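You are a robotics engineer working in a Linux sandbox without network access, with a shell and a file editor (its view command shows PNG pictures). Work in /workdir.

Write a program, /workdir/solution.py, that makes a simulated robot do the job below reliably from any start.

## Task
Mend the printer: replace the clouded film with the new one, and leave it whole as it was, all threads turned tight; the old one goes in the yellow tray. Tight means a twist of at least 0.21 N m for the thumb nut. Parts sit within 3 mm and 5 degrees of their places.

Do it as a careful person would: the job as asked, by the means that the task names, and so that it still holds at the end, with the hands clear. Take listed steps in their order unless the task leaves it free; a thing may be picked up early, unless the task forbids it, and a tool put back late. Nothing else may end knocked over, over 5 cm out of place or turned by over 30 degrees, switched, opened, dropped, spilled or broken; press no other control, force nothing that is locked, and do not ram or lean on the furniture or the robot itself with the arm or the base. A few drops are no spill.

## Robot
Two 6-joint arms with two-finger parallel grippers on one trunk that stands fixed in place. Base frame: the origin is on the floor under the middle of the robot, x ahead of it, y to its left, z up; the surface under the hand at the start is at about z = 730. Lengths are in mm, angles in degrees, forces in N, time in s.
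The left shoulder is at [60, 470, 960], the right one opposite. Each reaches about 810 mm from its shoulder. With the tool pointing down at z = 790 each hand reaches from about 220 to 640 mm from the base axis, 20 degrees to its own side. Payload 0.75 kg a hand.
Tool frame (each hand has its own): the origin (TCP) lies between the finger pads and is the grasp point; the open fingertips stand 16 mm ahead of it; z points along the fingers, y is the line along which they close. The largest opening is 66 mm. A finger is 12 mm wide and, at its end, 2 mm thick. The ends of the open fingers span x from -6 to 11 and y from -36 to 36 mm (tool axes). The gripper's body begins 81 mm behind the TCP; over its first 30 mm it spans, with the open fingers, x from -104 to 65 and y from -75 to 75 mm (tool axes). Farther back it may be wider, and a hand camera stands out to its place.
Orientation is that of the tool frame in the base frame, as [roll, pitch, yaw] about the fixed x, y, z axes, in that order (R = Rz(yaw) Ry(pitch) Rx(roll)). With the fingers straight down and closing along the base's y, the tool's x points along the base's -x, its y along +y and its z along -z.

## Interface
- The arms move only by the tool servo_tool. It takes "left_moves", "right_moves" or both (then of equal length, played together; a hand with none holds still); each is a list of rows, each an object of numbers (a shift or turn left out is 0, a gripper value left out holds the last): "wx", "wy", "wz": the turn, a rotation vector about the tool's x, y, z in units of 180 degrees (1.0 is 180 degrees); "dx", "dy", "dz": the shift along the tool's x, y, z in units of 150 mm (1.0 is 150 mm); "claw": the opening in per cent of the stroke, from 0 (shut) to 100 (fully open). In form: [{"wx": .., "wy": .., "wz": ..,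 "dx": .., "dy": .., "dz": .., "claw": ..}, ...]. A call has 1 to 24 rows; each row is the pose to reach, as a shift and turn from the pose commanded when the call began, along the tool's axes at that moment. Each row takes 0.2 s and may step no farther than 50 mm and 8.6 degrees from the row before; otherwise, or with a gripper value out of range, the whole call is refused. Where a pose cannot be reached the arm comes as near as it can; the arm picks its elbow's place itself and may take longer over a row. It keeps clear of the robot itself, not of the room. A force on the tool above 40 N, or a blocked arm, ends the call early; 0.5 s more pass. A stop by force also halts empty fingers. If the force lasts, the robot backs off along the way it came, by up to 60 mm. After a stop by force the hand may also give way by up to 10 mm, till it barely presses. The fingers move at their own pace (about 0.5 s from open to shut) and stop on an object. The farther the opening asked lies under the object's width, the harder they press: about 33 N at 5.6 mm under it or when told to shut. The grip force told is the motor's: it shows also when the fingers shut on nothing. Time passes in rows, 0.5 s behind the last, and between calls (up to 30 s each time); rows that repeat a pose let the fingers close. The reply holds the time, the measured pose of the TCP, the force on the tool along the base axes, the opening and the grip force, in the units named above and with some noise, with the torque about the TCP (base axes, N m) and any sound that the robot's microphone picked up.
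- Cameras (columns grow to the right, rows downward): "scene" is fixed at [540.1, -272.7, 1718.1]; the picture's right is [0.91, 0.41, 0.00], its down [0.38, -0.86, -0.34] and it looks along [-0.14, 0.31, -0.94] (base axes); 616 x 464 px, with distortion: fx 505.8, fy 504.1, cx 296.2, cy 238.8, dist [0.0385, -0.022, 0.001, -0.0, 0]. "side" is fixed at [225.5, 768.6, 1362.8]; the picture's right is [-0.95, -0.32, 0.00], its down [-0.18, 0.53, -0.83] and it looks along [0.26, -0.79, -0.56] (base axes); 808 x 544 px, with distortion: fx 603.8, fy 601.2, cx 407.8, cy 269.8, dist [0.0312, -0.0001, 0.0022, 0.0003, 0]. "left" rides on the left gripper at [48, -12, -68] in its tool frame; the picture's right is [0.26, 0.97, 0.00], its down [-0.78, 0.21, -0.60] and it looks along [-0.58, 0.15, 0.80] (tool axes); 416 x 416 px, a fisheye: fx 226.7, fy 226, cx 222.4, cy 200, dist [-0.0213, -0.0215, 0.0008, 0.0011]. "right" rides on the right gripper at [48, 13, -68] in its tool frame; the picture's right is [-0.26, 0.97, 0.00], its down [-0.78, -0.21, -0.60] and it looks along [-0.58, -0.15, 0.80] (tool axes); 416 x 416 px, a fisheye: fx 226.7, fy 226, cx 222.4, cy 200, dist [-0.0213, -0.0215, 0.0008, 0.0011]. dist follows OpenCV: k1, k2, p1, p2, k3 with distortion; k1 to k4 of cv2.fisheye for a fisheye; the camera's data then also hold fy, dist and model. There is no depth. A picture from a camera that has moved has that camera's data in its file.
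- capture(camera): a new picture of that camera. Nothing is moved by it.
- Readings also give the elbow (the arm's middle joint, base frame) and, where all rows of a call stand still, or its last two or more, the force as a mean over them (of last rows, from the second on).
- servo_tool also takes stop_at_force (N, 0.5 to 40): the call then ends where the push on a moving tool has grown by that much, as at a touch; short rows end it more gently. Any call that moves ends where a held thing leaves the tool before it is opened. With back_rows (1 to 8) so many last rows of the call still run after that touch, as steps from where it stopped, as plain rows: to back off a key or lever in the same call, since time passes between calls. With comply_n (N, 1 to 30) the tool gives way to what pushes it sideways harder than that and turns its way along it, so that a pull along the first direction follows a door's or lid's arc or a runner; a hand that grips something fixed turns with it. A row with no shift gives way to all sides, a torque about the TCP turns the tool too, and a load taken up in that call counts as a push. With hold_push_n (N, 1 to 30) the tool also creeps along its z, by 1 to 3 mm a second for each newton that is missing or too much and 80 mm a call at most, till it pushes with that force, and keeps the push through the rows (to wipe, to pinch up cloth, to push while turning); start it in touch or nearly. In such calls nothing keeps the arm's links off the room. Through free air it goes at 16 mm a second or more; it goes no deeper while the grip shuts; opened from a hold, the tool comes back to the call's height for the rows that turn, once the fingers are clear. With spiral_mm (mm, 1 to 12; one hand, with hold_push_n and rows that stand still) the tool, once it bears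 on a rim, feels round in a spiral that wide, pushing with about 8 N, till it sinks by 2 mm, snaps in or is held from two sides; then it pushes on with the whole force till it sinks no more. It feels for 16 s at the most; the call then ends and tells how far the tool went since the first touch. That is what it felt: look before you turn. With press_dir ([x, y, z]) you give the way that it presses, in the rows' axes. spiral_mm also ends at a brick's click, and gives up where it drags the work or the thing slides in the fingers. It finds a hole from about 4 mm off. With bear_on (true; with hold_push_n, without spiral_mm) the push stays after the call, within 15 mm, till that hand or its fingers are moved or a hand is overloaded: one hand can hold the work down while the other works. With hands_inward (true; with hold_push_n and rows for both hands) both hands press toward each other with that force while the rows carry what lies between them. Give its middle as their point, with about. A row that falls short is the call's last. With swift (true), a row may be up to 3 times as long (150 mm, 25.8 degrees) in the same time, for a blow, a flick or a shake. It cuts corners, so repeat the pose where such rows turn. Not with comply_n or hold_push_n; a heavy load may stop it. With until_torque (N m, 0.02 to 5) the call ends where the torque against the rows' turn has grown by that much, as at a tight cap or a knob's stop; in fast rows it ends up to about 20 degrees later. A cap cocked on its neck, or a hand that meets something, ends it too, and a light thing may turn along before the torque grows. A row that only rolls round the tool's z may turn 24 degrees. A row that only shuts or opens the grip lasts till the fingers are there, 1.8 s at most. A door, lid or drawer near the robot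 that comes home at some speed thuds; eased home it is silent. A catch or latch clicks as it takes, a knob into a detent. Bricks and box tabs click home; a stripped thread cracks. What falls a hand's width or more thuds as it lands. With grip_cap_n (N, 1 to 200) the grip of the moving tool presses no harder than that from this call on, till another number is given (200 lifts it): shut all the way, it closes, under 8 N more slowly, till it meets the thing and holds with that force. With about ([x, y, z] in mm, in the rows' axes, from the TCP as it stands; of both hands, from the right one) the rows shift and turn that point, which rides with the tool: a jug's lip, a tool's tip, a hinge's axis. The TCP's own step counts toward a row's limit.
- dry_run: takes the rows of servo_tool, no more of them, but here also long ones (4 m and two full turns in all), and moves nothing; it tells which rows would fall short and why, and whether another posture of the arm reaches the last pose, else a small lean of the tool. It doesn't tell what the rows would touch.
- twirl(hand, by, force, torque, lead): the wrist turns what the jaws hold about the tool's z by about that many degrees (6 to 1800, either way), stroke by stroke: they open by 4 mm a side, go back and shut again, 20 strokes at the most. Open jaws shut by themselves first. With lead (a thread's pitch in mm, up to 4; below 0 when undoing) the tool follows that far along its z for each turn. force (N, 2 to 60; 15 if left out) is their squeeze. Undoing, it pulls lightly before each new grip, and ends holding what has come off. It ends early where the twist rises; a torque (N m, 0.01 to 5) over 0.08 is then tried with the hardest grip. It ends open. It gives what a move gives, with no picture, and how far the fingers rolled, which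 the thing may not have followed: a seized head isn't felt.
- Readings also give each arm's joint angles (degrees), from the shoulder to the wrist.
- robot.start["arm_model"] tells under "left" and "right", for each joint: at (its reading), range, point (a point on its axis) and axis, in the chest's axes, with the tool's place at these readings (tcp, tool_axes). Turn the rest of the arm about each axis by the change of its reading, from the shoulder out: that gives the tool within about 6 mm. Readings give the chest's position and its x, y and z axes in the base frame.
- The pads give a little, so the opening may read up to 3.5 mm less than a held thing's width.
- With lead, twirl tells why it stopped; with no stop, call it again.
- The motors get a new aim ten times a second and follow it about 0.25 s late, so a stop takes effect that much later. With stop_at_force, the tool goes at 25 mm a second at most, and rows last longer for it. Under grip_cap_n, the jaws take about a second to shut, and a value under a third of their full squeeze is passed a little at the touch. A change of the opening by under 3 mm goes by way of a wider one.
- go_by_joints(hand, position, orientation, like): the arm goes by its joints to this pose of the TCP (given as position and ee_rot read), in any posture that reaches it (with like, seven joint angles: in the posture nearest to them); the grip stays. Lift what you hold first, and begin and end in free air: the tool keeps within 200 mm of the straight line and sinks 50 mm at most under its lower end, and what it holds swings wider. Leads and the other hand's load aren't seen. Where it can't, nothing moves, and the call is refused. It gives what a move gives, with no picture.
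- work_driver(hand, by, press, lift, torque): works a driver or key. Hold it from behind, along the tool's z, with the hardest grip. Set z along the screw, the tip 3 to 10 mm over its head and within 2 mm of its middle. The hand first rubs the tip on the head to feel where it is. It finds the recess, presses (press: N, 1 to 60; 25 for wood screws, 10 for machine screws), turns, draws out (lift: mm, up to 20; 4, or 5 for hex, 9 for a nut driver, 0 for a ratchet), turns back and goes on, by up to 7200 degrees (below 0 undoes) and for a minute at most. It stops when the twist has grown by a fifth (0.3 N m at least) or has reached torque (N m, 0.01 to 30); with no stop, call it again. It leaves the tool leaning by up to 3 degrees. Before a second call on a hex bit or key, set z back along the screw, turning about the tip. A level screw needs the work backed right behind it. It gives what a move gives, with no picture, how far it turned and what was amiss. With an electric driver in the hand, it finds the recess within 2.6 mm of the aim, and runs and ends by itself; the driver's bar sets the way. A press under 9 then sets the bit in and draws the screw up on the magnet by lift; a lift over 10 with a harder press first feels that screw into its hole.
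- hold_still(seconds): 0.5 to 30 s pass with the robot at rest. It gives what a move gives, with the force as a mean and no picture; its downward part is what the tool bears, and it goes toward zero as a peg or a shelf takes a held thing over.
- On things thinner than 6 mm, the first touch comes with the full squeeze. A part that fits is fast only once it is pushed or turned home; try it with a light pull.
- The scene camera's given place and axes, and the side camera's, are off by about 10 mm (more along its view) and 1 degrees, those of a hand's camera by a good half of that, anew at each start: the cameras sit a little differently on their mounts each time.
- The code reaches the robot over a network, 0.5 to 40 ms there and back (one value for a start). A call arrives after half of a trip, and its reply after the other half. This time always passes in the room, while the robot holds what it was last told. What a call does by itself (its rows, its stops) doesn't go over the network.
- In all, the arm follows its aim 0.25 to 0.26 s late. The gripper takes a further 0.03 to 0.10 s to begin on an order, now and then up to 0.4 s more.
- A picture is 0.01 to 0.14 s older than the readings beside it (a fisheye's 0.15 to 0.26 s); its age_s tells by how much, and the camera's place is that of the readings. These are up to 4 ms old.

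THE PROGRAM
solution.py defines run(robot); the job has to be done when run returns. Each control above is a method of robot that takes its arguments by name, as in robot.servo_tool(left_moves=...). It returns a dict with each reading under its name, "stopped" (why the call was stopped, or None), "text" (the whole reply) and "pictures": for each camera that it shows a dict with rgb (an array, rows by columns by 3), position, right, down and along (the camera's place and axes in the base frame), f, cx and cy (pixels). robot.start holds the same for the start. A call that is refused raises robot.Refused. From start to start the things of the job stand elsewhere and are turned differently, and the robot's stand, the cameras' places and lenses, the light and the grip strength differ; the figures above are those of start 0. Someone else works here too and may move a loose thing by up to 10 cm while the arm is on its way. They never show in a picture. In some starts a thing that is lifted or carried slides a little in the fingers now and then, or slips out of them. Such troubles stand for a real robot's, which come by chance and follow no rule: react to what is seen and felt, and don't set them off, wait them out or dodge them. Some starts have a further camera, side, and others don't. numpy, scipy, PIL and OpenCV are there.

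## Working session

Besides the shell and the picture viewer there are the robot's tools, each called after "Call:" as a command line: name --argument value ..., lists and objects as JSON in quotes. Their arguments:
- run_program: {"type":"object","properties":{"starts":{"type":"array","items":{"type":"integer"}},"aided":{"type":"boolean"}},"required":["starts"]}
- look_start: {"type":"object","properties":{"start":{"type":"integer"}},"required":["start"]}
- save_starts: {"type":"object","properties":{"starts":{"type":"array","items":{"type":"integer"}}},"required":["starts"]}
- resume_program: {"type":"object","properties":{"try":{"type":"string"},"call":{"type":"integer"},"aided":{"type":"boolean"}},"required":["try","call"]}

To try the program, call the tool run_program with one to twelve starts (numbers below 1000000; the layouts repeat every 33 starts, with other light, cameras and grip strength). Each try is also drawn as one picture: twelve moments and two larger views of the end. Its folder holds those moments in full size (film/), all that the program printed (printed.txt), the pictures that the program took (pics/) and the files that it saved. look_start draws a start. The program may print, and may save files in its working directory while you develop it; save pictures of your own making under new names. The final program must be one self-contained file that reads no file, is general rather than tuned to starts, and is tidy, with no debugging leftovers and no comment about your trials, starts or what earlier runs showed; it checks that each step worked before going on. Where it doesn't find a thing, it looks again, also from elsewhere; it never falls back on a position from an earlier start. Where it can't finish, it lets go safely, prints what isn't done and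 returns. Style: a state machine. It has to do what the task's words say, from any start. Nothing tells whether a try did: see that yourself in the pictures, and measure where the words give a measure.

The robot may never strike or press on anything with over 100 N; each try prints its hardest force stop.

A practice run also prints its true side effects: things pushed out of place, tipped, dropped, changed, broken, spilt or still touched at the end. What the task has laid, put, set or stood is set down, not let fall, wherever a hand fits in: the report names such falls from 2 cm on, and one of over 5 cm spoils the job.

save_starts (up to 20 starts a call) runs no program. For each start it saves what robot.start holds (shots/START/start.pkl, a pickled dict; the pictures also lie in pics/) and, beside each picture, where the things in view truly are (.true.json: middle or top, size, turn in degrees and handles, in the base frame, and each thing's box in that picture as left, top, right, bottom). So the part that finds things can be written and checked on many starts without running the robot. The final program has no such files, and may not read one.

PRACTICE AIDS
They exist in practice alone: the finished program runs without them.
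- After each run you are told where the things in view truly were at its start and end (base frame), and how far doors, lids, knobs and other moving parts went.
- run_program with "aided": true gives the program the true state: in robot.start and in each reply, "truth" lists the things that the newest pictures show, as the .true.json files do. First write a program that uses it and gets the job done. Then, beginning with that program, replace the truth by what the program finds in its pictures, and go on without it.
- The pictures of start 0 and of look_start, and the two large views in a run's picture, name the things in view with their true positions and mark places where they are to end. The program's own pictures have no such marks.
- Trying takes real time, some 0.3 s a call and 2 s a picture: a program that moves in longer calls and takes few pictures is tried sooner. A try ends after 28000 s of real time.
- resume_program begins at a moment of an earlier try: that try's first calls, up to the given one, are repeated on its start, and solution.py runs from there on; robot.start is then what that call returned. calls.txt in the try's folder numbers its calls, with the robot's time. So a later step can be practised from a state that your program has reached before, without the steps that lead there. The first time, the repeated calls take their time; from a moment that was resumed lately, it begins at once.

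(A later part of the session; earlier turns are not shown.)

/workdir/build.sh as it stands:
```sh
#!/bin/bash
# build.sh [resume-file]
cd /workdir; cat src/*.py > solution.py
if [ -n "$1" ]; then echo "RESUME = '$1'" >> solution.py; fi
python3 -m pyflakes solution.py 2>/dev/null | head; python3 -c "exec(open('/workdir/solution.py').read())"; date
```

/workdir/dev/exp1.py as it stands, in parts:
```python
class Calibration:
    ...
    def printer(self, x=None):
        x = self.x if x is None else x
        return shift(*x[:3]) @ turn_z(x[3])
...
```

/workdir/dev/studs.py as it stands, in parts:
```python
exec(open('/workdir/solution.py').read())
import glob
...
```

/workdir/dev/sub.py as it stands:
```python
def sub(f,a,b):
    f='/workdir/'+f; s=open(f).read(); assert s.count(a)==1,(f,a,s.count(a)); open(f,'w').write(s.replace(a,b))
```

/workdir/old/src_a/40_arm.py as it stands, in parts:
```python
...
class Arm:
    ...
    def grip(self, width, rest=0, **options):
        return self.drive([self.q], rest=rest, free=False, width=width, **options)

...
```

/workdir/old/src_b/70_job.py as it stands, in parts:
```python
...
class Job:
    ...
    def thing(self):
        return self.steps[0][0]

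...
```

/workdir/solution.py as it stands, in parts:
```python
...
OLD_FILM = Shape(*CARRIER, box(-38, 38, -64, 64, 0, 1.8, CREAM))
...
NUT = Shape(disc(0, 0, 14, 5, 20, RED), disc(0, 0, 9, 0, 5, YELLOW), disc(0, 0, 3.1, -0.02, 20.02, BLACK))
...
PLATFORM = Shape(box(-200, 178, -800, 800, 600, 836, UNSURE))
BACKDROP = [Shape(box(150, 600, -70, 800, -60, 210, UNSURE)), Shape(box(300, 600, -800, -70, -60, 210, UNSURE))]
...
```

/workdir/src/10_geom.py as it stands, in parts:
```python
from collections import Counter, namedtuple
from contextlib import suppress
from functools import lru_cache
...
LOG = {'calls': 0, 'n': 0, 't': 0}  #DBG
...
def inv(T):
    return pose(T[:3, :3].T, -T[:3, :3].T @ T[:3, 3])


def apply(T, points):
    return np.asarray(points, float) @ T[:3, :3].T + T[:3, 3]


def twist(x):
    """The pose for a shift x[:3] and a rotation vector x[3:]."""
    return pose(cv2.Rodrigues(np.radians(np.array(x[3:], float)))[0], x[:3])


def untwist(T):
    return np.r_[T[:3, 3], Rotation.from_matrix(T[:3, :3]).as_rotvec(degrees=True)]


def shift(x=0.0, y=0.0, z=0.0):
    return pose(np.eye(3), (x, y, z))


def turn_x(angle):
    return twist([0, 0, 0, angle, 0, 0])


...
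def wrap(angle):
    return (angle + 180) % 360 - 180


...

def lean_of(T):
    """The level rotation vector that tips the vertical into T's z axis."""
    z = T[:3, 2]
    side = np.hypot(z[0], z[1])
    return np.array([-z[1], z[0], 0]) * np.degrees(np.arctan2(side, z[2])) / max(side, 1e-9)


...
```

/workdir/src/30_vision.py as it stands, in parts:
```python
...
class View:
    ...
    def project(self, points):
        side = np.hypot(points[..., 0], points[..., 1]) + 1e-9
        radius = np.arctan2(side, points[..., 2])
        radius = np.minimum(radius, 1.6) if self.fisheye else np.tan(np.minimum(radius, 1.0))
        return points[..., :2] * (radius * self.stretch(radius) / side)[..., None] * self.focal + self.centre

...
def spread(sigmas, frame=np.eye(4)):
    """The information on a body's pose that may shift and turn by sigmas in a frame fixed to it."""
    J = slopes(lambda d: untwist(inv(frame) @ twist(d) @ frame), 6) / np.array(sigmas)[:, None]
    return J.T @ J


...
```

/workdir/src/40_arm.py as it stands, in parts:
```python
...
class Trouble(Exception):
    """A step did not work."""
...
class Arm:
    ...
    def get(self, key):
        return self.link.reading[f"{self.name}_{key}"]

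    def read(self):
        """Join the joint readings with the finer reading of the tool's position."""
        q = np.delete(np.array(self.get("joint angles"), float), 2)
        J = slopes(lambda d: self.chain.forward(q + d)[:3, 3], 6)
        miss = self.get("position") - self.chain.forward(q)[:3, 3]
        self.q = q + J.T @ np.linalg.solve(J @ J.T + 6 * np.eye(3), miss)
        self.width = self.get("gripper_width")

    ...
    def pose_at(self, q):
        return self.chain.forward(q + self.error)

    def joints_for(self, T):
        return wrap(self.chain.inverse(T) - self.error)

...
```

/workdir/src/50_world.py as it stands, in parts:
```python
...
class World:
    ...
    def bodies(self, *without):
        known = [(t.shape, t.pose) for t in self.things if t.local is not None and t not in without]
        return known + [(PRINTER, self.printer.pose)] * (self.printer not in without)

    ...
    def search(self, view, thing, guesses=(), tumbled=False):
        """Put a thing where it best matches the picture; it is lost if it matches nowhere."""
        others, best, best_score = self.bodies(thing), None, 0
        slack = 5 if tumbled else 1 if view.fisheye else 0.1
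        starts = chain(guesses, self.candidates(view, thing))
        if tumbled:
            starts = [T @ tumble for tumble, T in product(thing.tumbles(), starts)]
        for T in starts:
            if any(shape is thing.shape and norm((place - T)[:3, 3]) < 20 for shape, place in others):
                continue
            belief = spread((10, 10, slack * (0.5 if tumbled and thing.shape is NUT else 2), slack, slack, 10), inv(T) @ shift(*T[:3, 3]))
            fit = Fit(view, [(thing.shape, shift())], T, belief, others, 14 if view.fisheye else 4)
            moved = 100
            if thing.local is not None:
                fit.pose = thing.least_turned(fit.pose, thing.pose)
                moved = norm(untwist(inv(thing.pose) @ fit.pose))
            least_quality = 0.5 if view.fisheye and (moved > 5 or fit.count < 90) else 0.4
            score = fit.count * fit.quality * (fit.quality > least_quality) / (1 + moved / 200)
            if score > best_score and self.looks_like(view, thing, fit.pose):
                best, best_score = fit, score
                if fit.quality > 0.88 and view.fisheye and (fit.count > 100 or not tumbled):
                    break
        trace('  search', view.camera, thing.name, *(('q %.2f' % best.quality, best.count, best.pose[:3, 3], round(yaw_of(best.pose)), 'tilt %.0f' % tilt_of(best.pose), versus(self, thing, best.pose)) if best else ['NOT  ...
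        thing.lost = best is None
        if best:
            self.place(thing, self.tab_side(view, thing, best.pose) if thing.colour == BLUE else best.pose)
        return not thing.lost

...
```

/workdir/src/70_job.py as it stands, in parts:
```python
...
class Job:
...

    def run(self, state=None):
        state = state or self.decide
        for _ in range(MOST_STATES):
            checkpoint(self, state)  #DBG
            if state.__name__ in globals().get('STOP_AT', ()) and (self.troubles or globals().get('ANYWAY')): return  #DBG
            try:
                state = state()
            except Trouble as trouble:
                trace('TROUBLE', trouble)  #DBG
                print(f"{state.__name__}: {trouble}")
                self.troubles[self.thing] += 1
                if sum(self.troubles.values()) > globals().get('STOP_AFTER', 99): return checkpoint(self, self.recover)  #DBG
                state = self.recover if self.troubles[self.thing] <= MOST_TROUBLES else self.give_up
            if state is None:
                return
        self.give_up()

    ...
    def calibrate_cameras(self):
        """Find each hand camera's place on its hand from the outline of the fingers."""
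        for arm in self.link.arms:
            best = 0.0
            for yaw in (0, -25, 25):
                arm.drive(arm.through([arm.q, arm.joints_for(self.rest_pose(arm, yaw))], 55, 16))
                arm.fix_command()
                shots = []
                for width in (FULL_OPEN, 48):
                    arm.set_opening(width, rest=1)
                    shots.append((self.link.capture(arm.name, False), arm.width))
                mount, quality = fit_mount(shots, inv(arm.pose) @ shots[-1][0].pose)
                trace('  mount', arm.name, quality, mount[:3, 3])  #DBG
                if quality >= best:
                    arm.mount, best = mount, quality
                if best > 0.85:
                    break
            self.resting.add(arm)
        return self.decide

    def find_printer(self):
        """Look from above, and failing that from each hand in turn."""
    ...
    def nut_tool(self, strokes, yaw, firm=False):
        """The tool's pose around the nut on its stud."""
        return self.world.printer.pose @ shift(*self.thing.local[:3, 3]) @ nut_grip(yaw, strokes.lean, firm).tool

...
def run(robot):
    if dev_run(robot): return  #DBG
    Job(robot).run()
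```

```bash
cd /workdir && cat src/90_dbg.py; ls dev old runs | head -150; cat dev/sub.py dev/fake.py
```

```text
def snap(world, view):  #DBG
    if LOG.get('f'): pickle.dump(dict(tint=world.link.tints.get(view.camera), pic=view.picture, cam=view.camera, pose=view.pose, free=np.packbits(view.free > 0), state=LOG.get('state'), printer=world.printer.pose, things={t.name: t.pose for t in world.things}, arms={a.name: (a.q, a.error, a.mount, a.width) for a in world.link.arms}, truth=LOG.get('truth')), open(f'snap{view.n:04d}.pkl', 'wb'))  #DBG
def versus(world, thing, T):  #DBG
    name = {'frame': 'vat frame', 'tray': 'yellow tray'}.get(thing.name, 'thumb nut' if 'nut' in thing.name else thing.name)  #DBG
    c = apply(T, (thing.shape.low + thing.shape.high) / 2)  #DBG
    ts = [t for t in LOG.get('truth') or [] if t['name'] == name and 'centre' in t]  #DBG
    if not ts: return ''  #DBG
    t = min(ts, key=lambda t: norm(c - t['centre']))  #DBG
    return 'err %s %.0f tilt %s' % (np.round(c - t['centre'], 1), (yaw_of(T) - 90 - t['yaw'] + thing.period / 2) % thing.period - thing.period / 2, t['tilt'])  #DBG
CLASSES = 'Job Link Arm Chain World Printer Thing Planner Grip Shape Plan Strokes'.split()  #DBG
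SHARED = 'NUT FRAME OLD_FILM NEW_FILM TRAY NUT_GRIPS FRAME_GRIPS FILM_GRIPS'.split()  #DBG
def dev_drop(arm, path):  #DBG
    job = LOG.get('job'); load = job and job.world.held_by(arm)  #DBG
    if not load or LOG.get('dropping') or not globals().get('DROPS'): return  #DBG
    rng = LOG.setdefault('rng', np.random.default_rng(int(abs(arm.link.robot.start['pictures']['scene']['f']) * 1000)))  #DBG
    key = load.name + (' on' if job.goal is job.world.printer else ' off')  #DBG
    if key not in DROPS: return  #DBG
    d = LOG.setdefault('drops', {}).setdefault(key, dict(left=rng.uniform(25, 50) if rng.random() < 0.5 else rng.uniform(50, 260)))  #DBG
    if d['left'] < 0: return  #DBG
    last = arm.pose  #DBG
    for i, q in enumerate(path):  #DBG
        T = arm.pose_at(q); d['left'] -= norm((T - last)[:3, 3]); last = T  #DBG
        if d['left'] < 0:  #DBG
            LOG['dropping'] = True; arm.drive(path[:i + 1], free=False); trace('DROP', key, (inv(job.world.printer.pose) @ load.pose)[:3, 3])  #DBG
            arm.set_opening(arm.width + 5, rest=1); arm.set_opening(0); LOG['dropping'] = False  #DBG
            raise Trouble('test drop')  #DBG
def checkpoint(job, state):  #DBG
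    LOG['job'] = job  #DBG
    LOG['state'] = state.__name__ + (' ' + job.thing.name if job.thing else '')  #DBG
    trace('STATE', LOG['state'], 'cpu %.0f' % time.process_time())  #DBG
    if not LOG.get('f'): return  #DBG
    class P(pickle.Pickler):  #DBG
        def persistent_id(self, o):  #DBG
            if o is job.link.robot: return 'robot'  #DBG
            if o is job.link.reading: return 'reading'  #DBG
            return next((n for n in CLASSES + SHARED if globals()[n] is o), None)  #DBG
    with open('job%04d.pkl' % LOG['calls'], 'wb') as f: P(f).dump((job, state.__name__, LOG['calls']))  #DBG
    pickle.dump(LOG.get('moves'), open('moves.pkl', 'wb'))  #DBG
def load_job(path, robot):  #DBG
    reading = dict(robot.start)  #DBG
    class U(pickle.Unpickler):  #DBG
        def persistent_load(self, n): return robot if n == 'robot' else reading if n == 'reading' else globals()[n]  #DBG
    j = U(open(path, 'rb')).load()  #DBG
    for t in j[0].world.things: t.__dict__ = {**Thing('', t.shape, 1).__dict__, **t.__dict__}  #DBG
    j[0].link.__dict__.setdefault('tints', {c: np.ones(3, np.float32) for c in ('left', 'right', 'scene')})  #DBG
    j[0].planner.__dict__.setdefault('tried', [])  #DBG
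    j[0].world.printer and j[0].world.printer.__dict__.setdefault('lost', False)  #DBG
    return j  #DBG
def dev_run(robot):  #DBG
    LOG['f'] = open('log.txt', 'w')  #DBG
    if not globals().get('RESUME'): return False  #DBG
    job, state, LOG['calls'] = min((load_job('/workdir/runs/' + p, robot) for p in RESUME.split()), key=lambda j: sum(norm(a.q - np.delete(a.get('joint angles'), 2)) for a in j[0].link.arms))  #DBG
    job.planner.__dict__.setdefault("tried", []); job.troubles.clear()  #DBG
    job.run(getattr(job, state))  #DBG
    return True  #DBG
def watch(arm):  #DBG
    job = LOG['job']; w = job.world; load = w.held_by(arm); keep = load.local, w.printer.x.copy(), w.printer.P.copy(), [a.error for a in job.link.arms]  #DBG
    w.measure_held(w.look(arm), load); trace('      seen', untwist(inv(w.printer.pose @ load.seat) @ load.pose), 'in hand', untwist(inv(keep[0]) @ load.local))  #DBG
    load.local, w.printer.x, w.printer.P = keep[:3]  #DBG
    for a, e in zip(job.link.arms, keep[3]): a.error = e  #DBG
dev:
around.sh
at.py
ba.py
base0.py
base1.py
cam0.py
col.py
crop.py
edges.py
exp1.py
exp15.py
exp20.py
fake.py
fingerfit.py
fmask.py
forces.py
kin0.py
lead.py
lift2.py
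lifts.py
mc.py
miss.py
miss2.py
mont.py
moves.py
nutyaw.py
off.py
offs.py
quals.py
quals2.py
raw.py
refit.py
routes.py
run7.py
run8.py
run9.py
show.py
show2.py
slides.py
stiff.py
studs.py
sub.py
tight.py
tq.py
tr.py
tumb.py
vis0.py
why.py

old:
s21
s22
s24
s26
s32
src_a
src_b

runs:
003_start0
004_start1
004_start3
004_start7
005_start15
005_start19
005_start5
006_start5
007_start5
008_start5
009_start5
010_start5
011_start0
011_start5
012_start0
012_start5
013_start0
013_start5
014_start5
015_start10
015_start24
015_start27
016_start0
016_start5
017_start5
018_start0
018_start10
018_start31
018_start7
019_start7
020_start16
020_start24
020_start40
020_start5
021_start100
021_start101
021_start105
021_start107
021_start109
021_start112
021_start115
021_start117
021_start123
021_start126
021_start130
021_start99
022_start135
022_start136
022_start137
022_start139
022_start141
022_start142
022_start143
022_start144
022_start145
022_start146
022_start147
022_start149
023_start184
023_start185
023_start186
023_start187
023_start188
023_start189
023_start190
023_start191
023_start193
023_start194
023_start195
023_start197
024_start198
024_start199
024_start200
024_start201
024_start202
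024_start203
025_start204
025_start205
025_start206
025_start207
025_start208
025_start209
025_start210
025_start211
029_start600
029_start601
029_start602
029_start603
029_start604
029_start605
def sub(f,a,b):
    f='/workdir/'+f; s=open(f).read(); assert s.count(a)==1,(f,a,s.count(a)); open(f,'w').write(s.replace(a,b))
# kinematic stand-in for the robot: checks planning and control flow offline (perception is replaced by belief)
exec(open('/workdir/dev/off.py').read())
import json
class Fake:
    class Refused(Exception): pass
    def __init__(s,i):
        s.i=i;s.start=pickle.load(open(f'/workdir/shots/{i}/start.pkl','rb'));s.t=0;s.truth={}
        for f in glob.glob(f'/workdir/shots/{i}/pics/*.true.json'):
            for t in json.load(open(f))['things']:
                if 'centre' in t: s.truth[t['name']]=t
        s.r={k:v for k,v in s.start.items() if k!='pictures'};s.r['text']='';s.r['stopped']=None
    def capture(s,camera): return dict(text='',stopped=None,pictures=s.start['pictures'])
def patch(r,job,jitter=None):
    w=job.world
    def drive(self,path,rest=0,free=True,width=None):
        for q in path:
            if joint_margin(q)<-3: raise Trouble(f'beyond reach {q}')
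        r.t+=0.5*(1+len(path)//24)+0.2*(len(path)+rest)+0.3*(width is not None);LOG['t']=r.t;LOG['calls']+=1
        q=np.array(path[-1]);th=w.held_by(self)
        if th and LOG['state'].split()[0] in('set_down','mount'):
            low=w.table+4*(job.plan.parent is w.tray) if LOG['state'].startswith('set_down') else 790+th.seat[2,3]+6*(th.shape is NUT)
            d=low-(self.pose_at(q)@th.local)[2,3]
            if d>0:q=self.joints_for(shift(z=d)@self.pose_at(q))
        self.q=q
        if width is not None:self.width=width
    Arm.drive=drive;Arm.fix_command=lambda self:None
    def so(self,width,rest=0): self.width=width;r.t+=1
    Arm.set_opening=so
    Job.close_on=lambda self,arm,width: so(arm,width)
    globals()['fit_mount']=lambda shots,nom:(nom,1)
    World.look=lambda *a,**k:None
    World.measure=lambda *a,**k:True
    def loc(self,view,th):
        self.place(th,th.pose);return True
    World.locate=loc
    Arm.grips=lambda self,w:abs(self.width-w)<1
    get=Arm.__dict__.get('_get') or Arm.get;Arm._get=get
    Arm.get=lambda self,k:[0,0,0.13+max(0,-job.thing.undone)*0.0125] if k=='torque' else get(self,k)
    c=r.truth['small printer']['centre'];P=shift(c[0]-22,c[1],790)
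    def fp(self,view):
        self.printer=Printer(self.link.arms);self.printer.put_roughly(P)
        for p in [*self.nuts,self.frame,self.old_film]: p.parent,p.local,p.lost=self.printer,p.seat,False
        return True
    World.find_printer=fp
    def fv(self):
        g=GRID-P[:2,3];self.mat=(g[...,0]>-230)&(g[...,0]<160)&(g[...,1]>-350)&(g[...,1]<330)&(GRID[...,0]>182);self.bare=(GRID[...,0]>182)&(g[...,1]>-370)&(g[...,1]<420)
    World.overview=fv
    def search(self,view,th):
        t=r.truth['new film' if th is self.new_film else 'yellow tray']
        T=shift(*t['centre'][:2],730)@turn_z(t['yaw'])
        th.put(T@turn_z(90)@shift(10) if th is self.new_film else T);return True
    def survey(self):
        fv(self)
        for th in self.things:
            if th.local is None: search(self,None,th)
    World.survey=survey
if __name__=='__main__':
  for i in (list(map(int,sys.argv[1:])) or range(33)):
    t0=time.time();r=Fake(i);job=Job(r);patch(r,job);out=[]
    if len(sys.argv)!=2: trace=lambda *a: out.append(a)
    job.run()
    print(i,job.world.printer.x[:2],'sim %.0f cpu %.0f'%(r.t,time.time()-t0),[(o[1][0],o[2][0],round(o[2][2]-o[2][1])) for o in out if o[0]=='  strokes'][:2],[(o[2][0],o[4],o[6])+(tuple((o[8][:2]-job.world.printer.x[:2]).astype(int).tolist())+(o[9],) if o[7]=='NoneType' else ()) for o in out if o[0]=='  plan'][:6] if len(sys.argv)>1 else '',' '.join(str(o[2])+'d'*o[3] for p,o in zip(out,out[1:]) if o[0]=='  route' and p[0]=='STATE' and p[1].split()[0] in('mount','set_down')),flush=True)
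```

```bash
cd /workdir && cp -r src old/s39 && grep -h "  mount" runs/0[23]*/log.txt | awk '{print substr($5,1,4)}' | sort | uniq -c | head -30; grep -v '#DBG' src/[1-7]*.py | awk -F: '{l=length($0)-length($1)-1; if (l>120) print l": "$0}'; grep -n "turn_x\|\.expected" -r src dev | cut -c1-150; python3 -m pyflakes --version; python3 -m pycodestyle --version; python3 --version
```

```text
      1 0.93
      5 0.95
     23 0.96
     65 0.97
     67 0.98
     23 0.99
124: src/30_vision.py:            labels[(np.abs(wrap(hue - middle)) < span) & (saturation > least_saturation) & (value > least_value)] = material
123: src/40_arm.py:        steps = [untwist(inv(self.pose_at(a)) @ self.pose_at(a + (b - a) / 10)) * 10 for a, b in zip(corners, corners[1:])]
138: src/50_world.py:            belief = spread((10, 10, slack * (0.5 if tumbled and thing.shape is NUT else 2), slack, slack, 10), inv(T) @ shift(*T[:3, 3]))
123: src/50_world.py:                    then, now = (view.project(apply(inv(view.pose) @ T, thing.shape.middle)) for T in (before, thing.pose))
125: src/60_plan.py:        return self.world.bodies(*without) + [(PLATFORM, shift())] + [(shape, self.world.printer.pose) for shape in BACKDROP]
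127: src/60_plan.py:                cost = target_cost + hold_cost + abs(arm.joints_for(T @ grip.tool) - arm.joints_for(start @ grip.tool))[5] / 90
122: src/70_job.py:        path = [arm.joints_for(shift(z=rise * f - press) @ self.nut_tool(strokes, yaw + angle * f, firm)) for f in shares]
124: src/70_job.py:            what = "laid in the tray" if thing is world.old_film else "screwed on tight" if thing.shape is NUT else "fitted"
src/30_vision.py:210:        self.pose, self.quality, self.count, self.expected = guess, 0.0, 0, 0
src/30_vision.py:220:        self.pose, self.count, self.expected = view.pose @ T, int((np.abs(miss) < 1.2).sum()), len(points)
src/30_vision.py:221:        self.quality = self.count / self.expected
src/10_geom.py:46:def turn_x(angle):
Python 3.13.15
python3.13: No module named pyflakes
python3.13: No module named pycodestyle
```

```bash
cd /workdir && cat > tmp/e40.py <<'EOF'
exec(open('dev/sub.py').read())
sub('src/10_geom.py','from collections import Counter, namedtuple\n','''"""Replace the film of a resin printer's vat.

The robot unscrews both thumb nuts, lifts off the frame, lays the clouded film in the yellow tray, fits the new
film and the frame over the studs, and screws both nuts on tight.

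Things are found by matching their shapes to the edges in the pictures, and every picture of the printer also
corrects the arms' readings. Job, at the end of this file, is the state machine: it picks each step from where
the parts have last been seen, so a part that was moved or has slipped is looked for and taken up again.
"""
from collections import Counter, namedtuple
''')
sub('src/10_geom.py','''def turn_x(angle):
    return twist([0, 0, 0, angle, 0, 0])


''','')
sub('src/30_vision.py','''            labels[(np.abs(wrap(hue - middle)) < span) & (saturation > least_saturation) & (value > least_value)] = material
''','''            coloured = (saturation > least_saturation) & (value > least_value)
            labels[coloured & (np.abs(wrap(hue - middle)) < span)] = material
''')
sub('src/30_vision.py','self.pose, self.quality, self.count, self.expected = guess, 0.0, 0, 0','self.pose, self.quality, self.count, self.information = guess, 0.0, 0, np.zeros((6, 6))')
sub('src/30_vision.py','''        self.pose, self.count, self.expected = view.pose @ T, int((np.abs(miss) < 1.2).sum()), len(points)
        self.quality = self.count / self.expected
''','''        self.pose, self.count = view.pose @ T, int((np.abs(miss) < 1.2).sum())
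        self.quality = self.count / len(points)
''')
sub('src/40_arm.py','''        steps = [untwist(inv(self.pose_at(a)) @ self.pose_at(a + (b - a) / 10)) * 10 for a, b in zip(corners, corners[1:])]
''','''        steps = [untwist(inv(self.pose_at(a)) @ self.pose_at(a + (b - a) / 10)) * 10
                 for a, b in zip(corners, corners[1:])]
''')
sub('src/50_world.py','''        slack = 5 if tumbled else 1 if view.fisheye else 0.1
''','''        slack = 5 if tumbled else 1 if view.fisheye else 0.1
        sigmas = (10, 10, slack * (0.5 if tumbled and thing.shape is NUT else 2), slack, slack, 10)
''')
sub('src/50_world.py','''            belief = spread((10, 10, slack * (0.5 if tumbled and thing.shape is NUT else 2), slack, slack, 10), inv(T) @ shift(*T[:3, 3]))
''','''            belief = spread(sigmas, inv(T) @ shift(*T[:3, 3]))
''')
sub('src/50_world.py','''                    then, now = (view.project(apply(inv(view.pose) @ T, thing.shape.middle)) for T in (before, thing.pose))
''','''                    then, now = (view.project(apply(inv(view.pose) @ T, thing.shape.middle))
                                 for T in (before, thing.pose))
''')
sub('src/60_plan.py','''        return self.world.bodies(*without) + [(PLATFORM, shift())] + [(shape, self.world.printer.pose) for shape in BACKDROP]
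''','''        backdrop = [(shape, self.world.printer.pose) for shape in BACKDROP]
        return self.world.bodies(*without) + [(PLATFORM, shift())] + backdrop
''')
sub('src/60_plan.py','''                cost = target_cost + hold_cost + abs(arm.joints_for(T @ grip.tool) - arm.joints_for(start @ grip.tool))[5] / 90
''','''                wrist_turn = abs(arm.joints_for(T @ grip.tool) - arm.joints_for(start @ grip.tool))[5]
                cost = target_cost + hold_cost + wrist_turn / 90
''')
sub('src/70_job.py','''        path = [arm.joints_for(shift(z=rise * f - press) @ self.nut_tool(strokes, yaw + angle * f, firm)) for f in shares]
''','''        path = [arm.joints_for(shift(z=rise * f - press) @ self.nut_tool(strokes, yaw + angle * f, firm))
                for f in shares]
''')
sub('src/70_job.py','''            what = "laid in the tray" if thing is world.old_film else "screwed on tight" if thing.shape is NUT else "fitted"
''','''            what = {OLD_FILM: "laid in the tray", NUT: "screwed on tight"}.get(thing.shape, "fitted")
''')
sub('src/70_job.py','''    def run(self, state=None):
        state = state or self.decide
''','''    def run(self):
        state = self.decide
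        state = LOG.pop('first', state)  #DBG
''')
sub('src/90_dbg.py','    job.run(getattr(job, state))  #DBG',"    LOG['first'] = getattr(job, state); job.run()  #DBG")
sub('src/70_job.py','            except Trouble as trouble:','            except (Trouble, np.linalg.LinAlgError) as trouble:')
sub('src/70_job.py','''            best = 0.0
            for yaw in (0, -25, 25):''','''            best = 0.5
            for yaw in (0, -25, 25):''')
sub('src/70_job.py','''                if best > 0.85:
                    break
            self.resting.add(arm)
''','''                if best > 0.85:
                    break
            self.resting.add(arm)
            if arm.mount is None:
                raise Trouble(f"the {arm.name} camera does not show its fingers")
''')
EOF
python3 tmp/e40.py
cat > final.py <<'EOF'
# builds the final solution.py (or the file given) from src, without the debug lines, and checks names
import glob, re, sys, ast, builtins, symtable
out = sys.argv[1] if len(sys.argv) > 1 else '/workdir/solution.py'
parts = [''.join(l for l in open(f) if '#DBG' not in l).strip('\n') for f in sorted(glob.glob('/workdir/src/[1-8]*.py'))]
text = '\n\n\n'.join(parts) + '\n'
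text = re.sub(r'\n{4,}', '\n\n\n', text)
open(out, 'w').write(text)
tree = ast.parse(text); g = {}; exec(text, g)
def walk(t):
    for s in t.get_symbols():
        n = s.get_name()
        if s.is_global() and s.is_referenced() and n not in g and not hasattr(builtins, n): print('UNDEFINED', n, 'in', t.get_name())
    for c in t.get_children(): walk(c)
walk(symtable.symtable(text, 'x', 'exec'))
loads = [n.id for n in ast.walk(tree) if isinstance(n, ast.Name) and isinstance(n.ctx, ast.Load)]
attrs = [n.attr for n in ast.walk(tree) if isinstance(n, ast.Attribute) and isinstance(n.ctx, ast.Load)]
print('unused globals', [n for n in g if n not in loads and not n.startswith('__')])
print('unused methods', [f.name for c in tree.body if isinstance(c, ast.ClassDef) for f in c.body if isinstance(f, ast.FunctionDef) and f.name not in attrs and not f.name.startswith('__')])
print('unused attrs', {n.attr for n in ast.walk(tree) if isinstance(n, ast.Attribute) and isinstance(n.ctx, ast.Store) and n.attr not in attrs})
for f in ast.walk(tree):
    if isinstance(f, ast.FunctionDef):
        used = {n.id for n in ast.walk(f) if isinstance(n, ast.Name) and isinstance(n.ctx, ast.Load)}
        set_ = {n.id for n in ast.walk(f) if isinstance(n, ast.Name) and isinstance(n.ctx, ast.Store)} | {a.arg for a in f.args.args}
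        u = set_ - used - {'_', 'self'}
        if u: print('unused in', f.name, u)
print('long', [i + 1 for i, l in enumerate(text.split('\n')) if len(l) > 120], 'lines', text.count('\n'), 'trailing', [i for i, l in enumerate(text.split('\n')) if l != l.rstrip()])
EOF
python3 final.py; grep -n "LOG\|trace\|pickle\|DBG\|open(" solution.py
```

```text
UNDEFINED y in top
UNDEFINED flat in top
UNDEFINED yaw in top
UNDEFINED lean in top
UNDEFINED x in top
UNDEFINED height in top
UNDEFINED cost in top
UNDEFINED width in top
unused globals ['lean_of', 'run']
unused methods []
unused attrs set()
unused in propose {'score'}
long [] lines 1869 trailing []
```

```bash
cd /workdir && cat > tmp/e41.py <<'EOF'
exec(open('dev/sub.py').read())
old='''def lean_of(T):
    """The level rotation vector that tips the vertical into T's z axis."""
    z = T[:3, 2]
    side = np.hypot(z[0], z[1])
    return np.array([-z[1], z[0], 0]) * np.degrees(np.arctan2(side, z[2])) / max(side, 1e-9)
'''
sub('src/10_geom.py',old+'\n\n','')
open('src/90_dbg.py','a').write(''.join(l+'  #DBG\n' for l in old.strip().split('\n')))
EOF
python3 tmp/e41.py; ./build.sh; export OMP_NUM_THREADS=1 OPENBLAS_NUM_THREADS=1; python3 dev/fake.py 0 10 | cut -c1-200; python3 final.py | grep -v "in top"; cp solution.py old/final_a.py; md5sum solution.py; tail -5 solution.py
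```

```text
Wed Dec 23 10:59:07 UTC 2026
The new film is in, both thumb nuts are tight, and the clouded film lies in the tray.
0 [433. -25.] sim 444 cpu 5 [('l', 0, 336), ('r', 0, 336)] [('l', -15, 0, -148, 115, 90), ('r', 75, 0, -157, 10, 120), ('r', -90, -10, -166, -140, 180), ('l', -90, 10), ('r', -90, 0), ('r', -90, -10)]
The new film is in, both thumb nuts are tight, and the clouded film lies in the tray.
10 [483. -75.] sim 547 cpu 4 [('l', 30, 120), ('r', 0, 336)] [('l', -75, 30, -117, 120, 60), ('r', 75, 0, 63, -195, 90), ('r', 90, 0, -162, -30, 0), ('l', -90, 30), ('r', -90, 0), ('r', 90, 0)] 790d 7
unused globals ['run']
unused methods []
unused attrs set()
unused in propose {'score'}
long [] lines 1862 trailing []
dd0de89478b7f8cef6c73202426c3ba7  solution.py
            print(f"Not done: the {thing.name} is not {what}.")


def run(robot):
    Job(robot).run()
```

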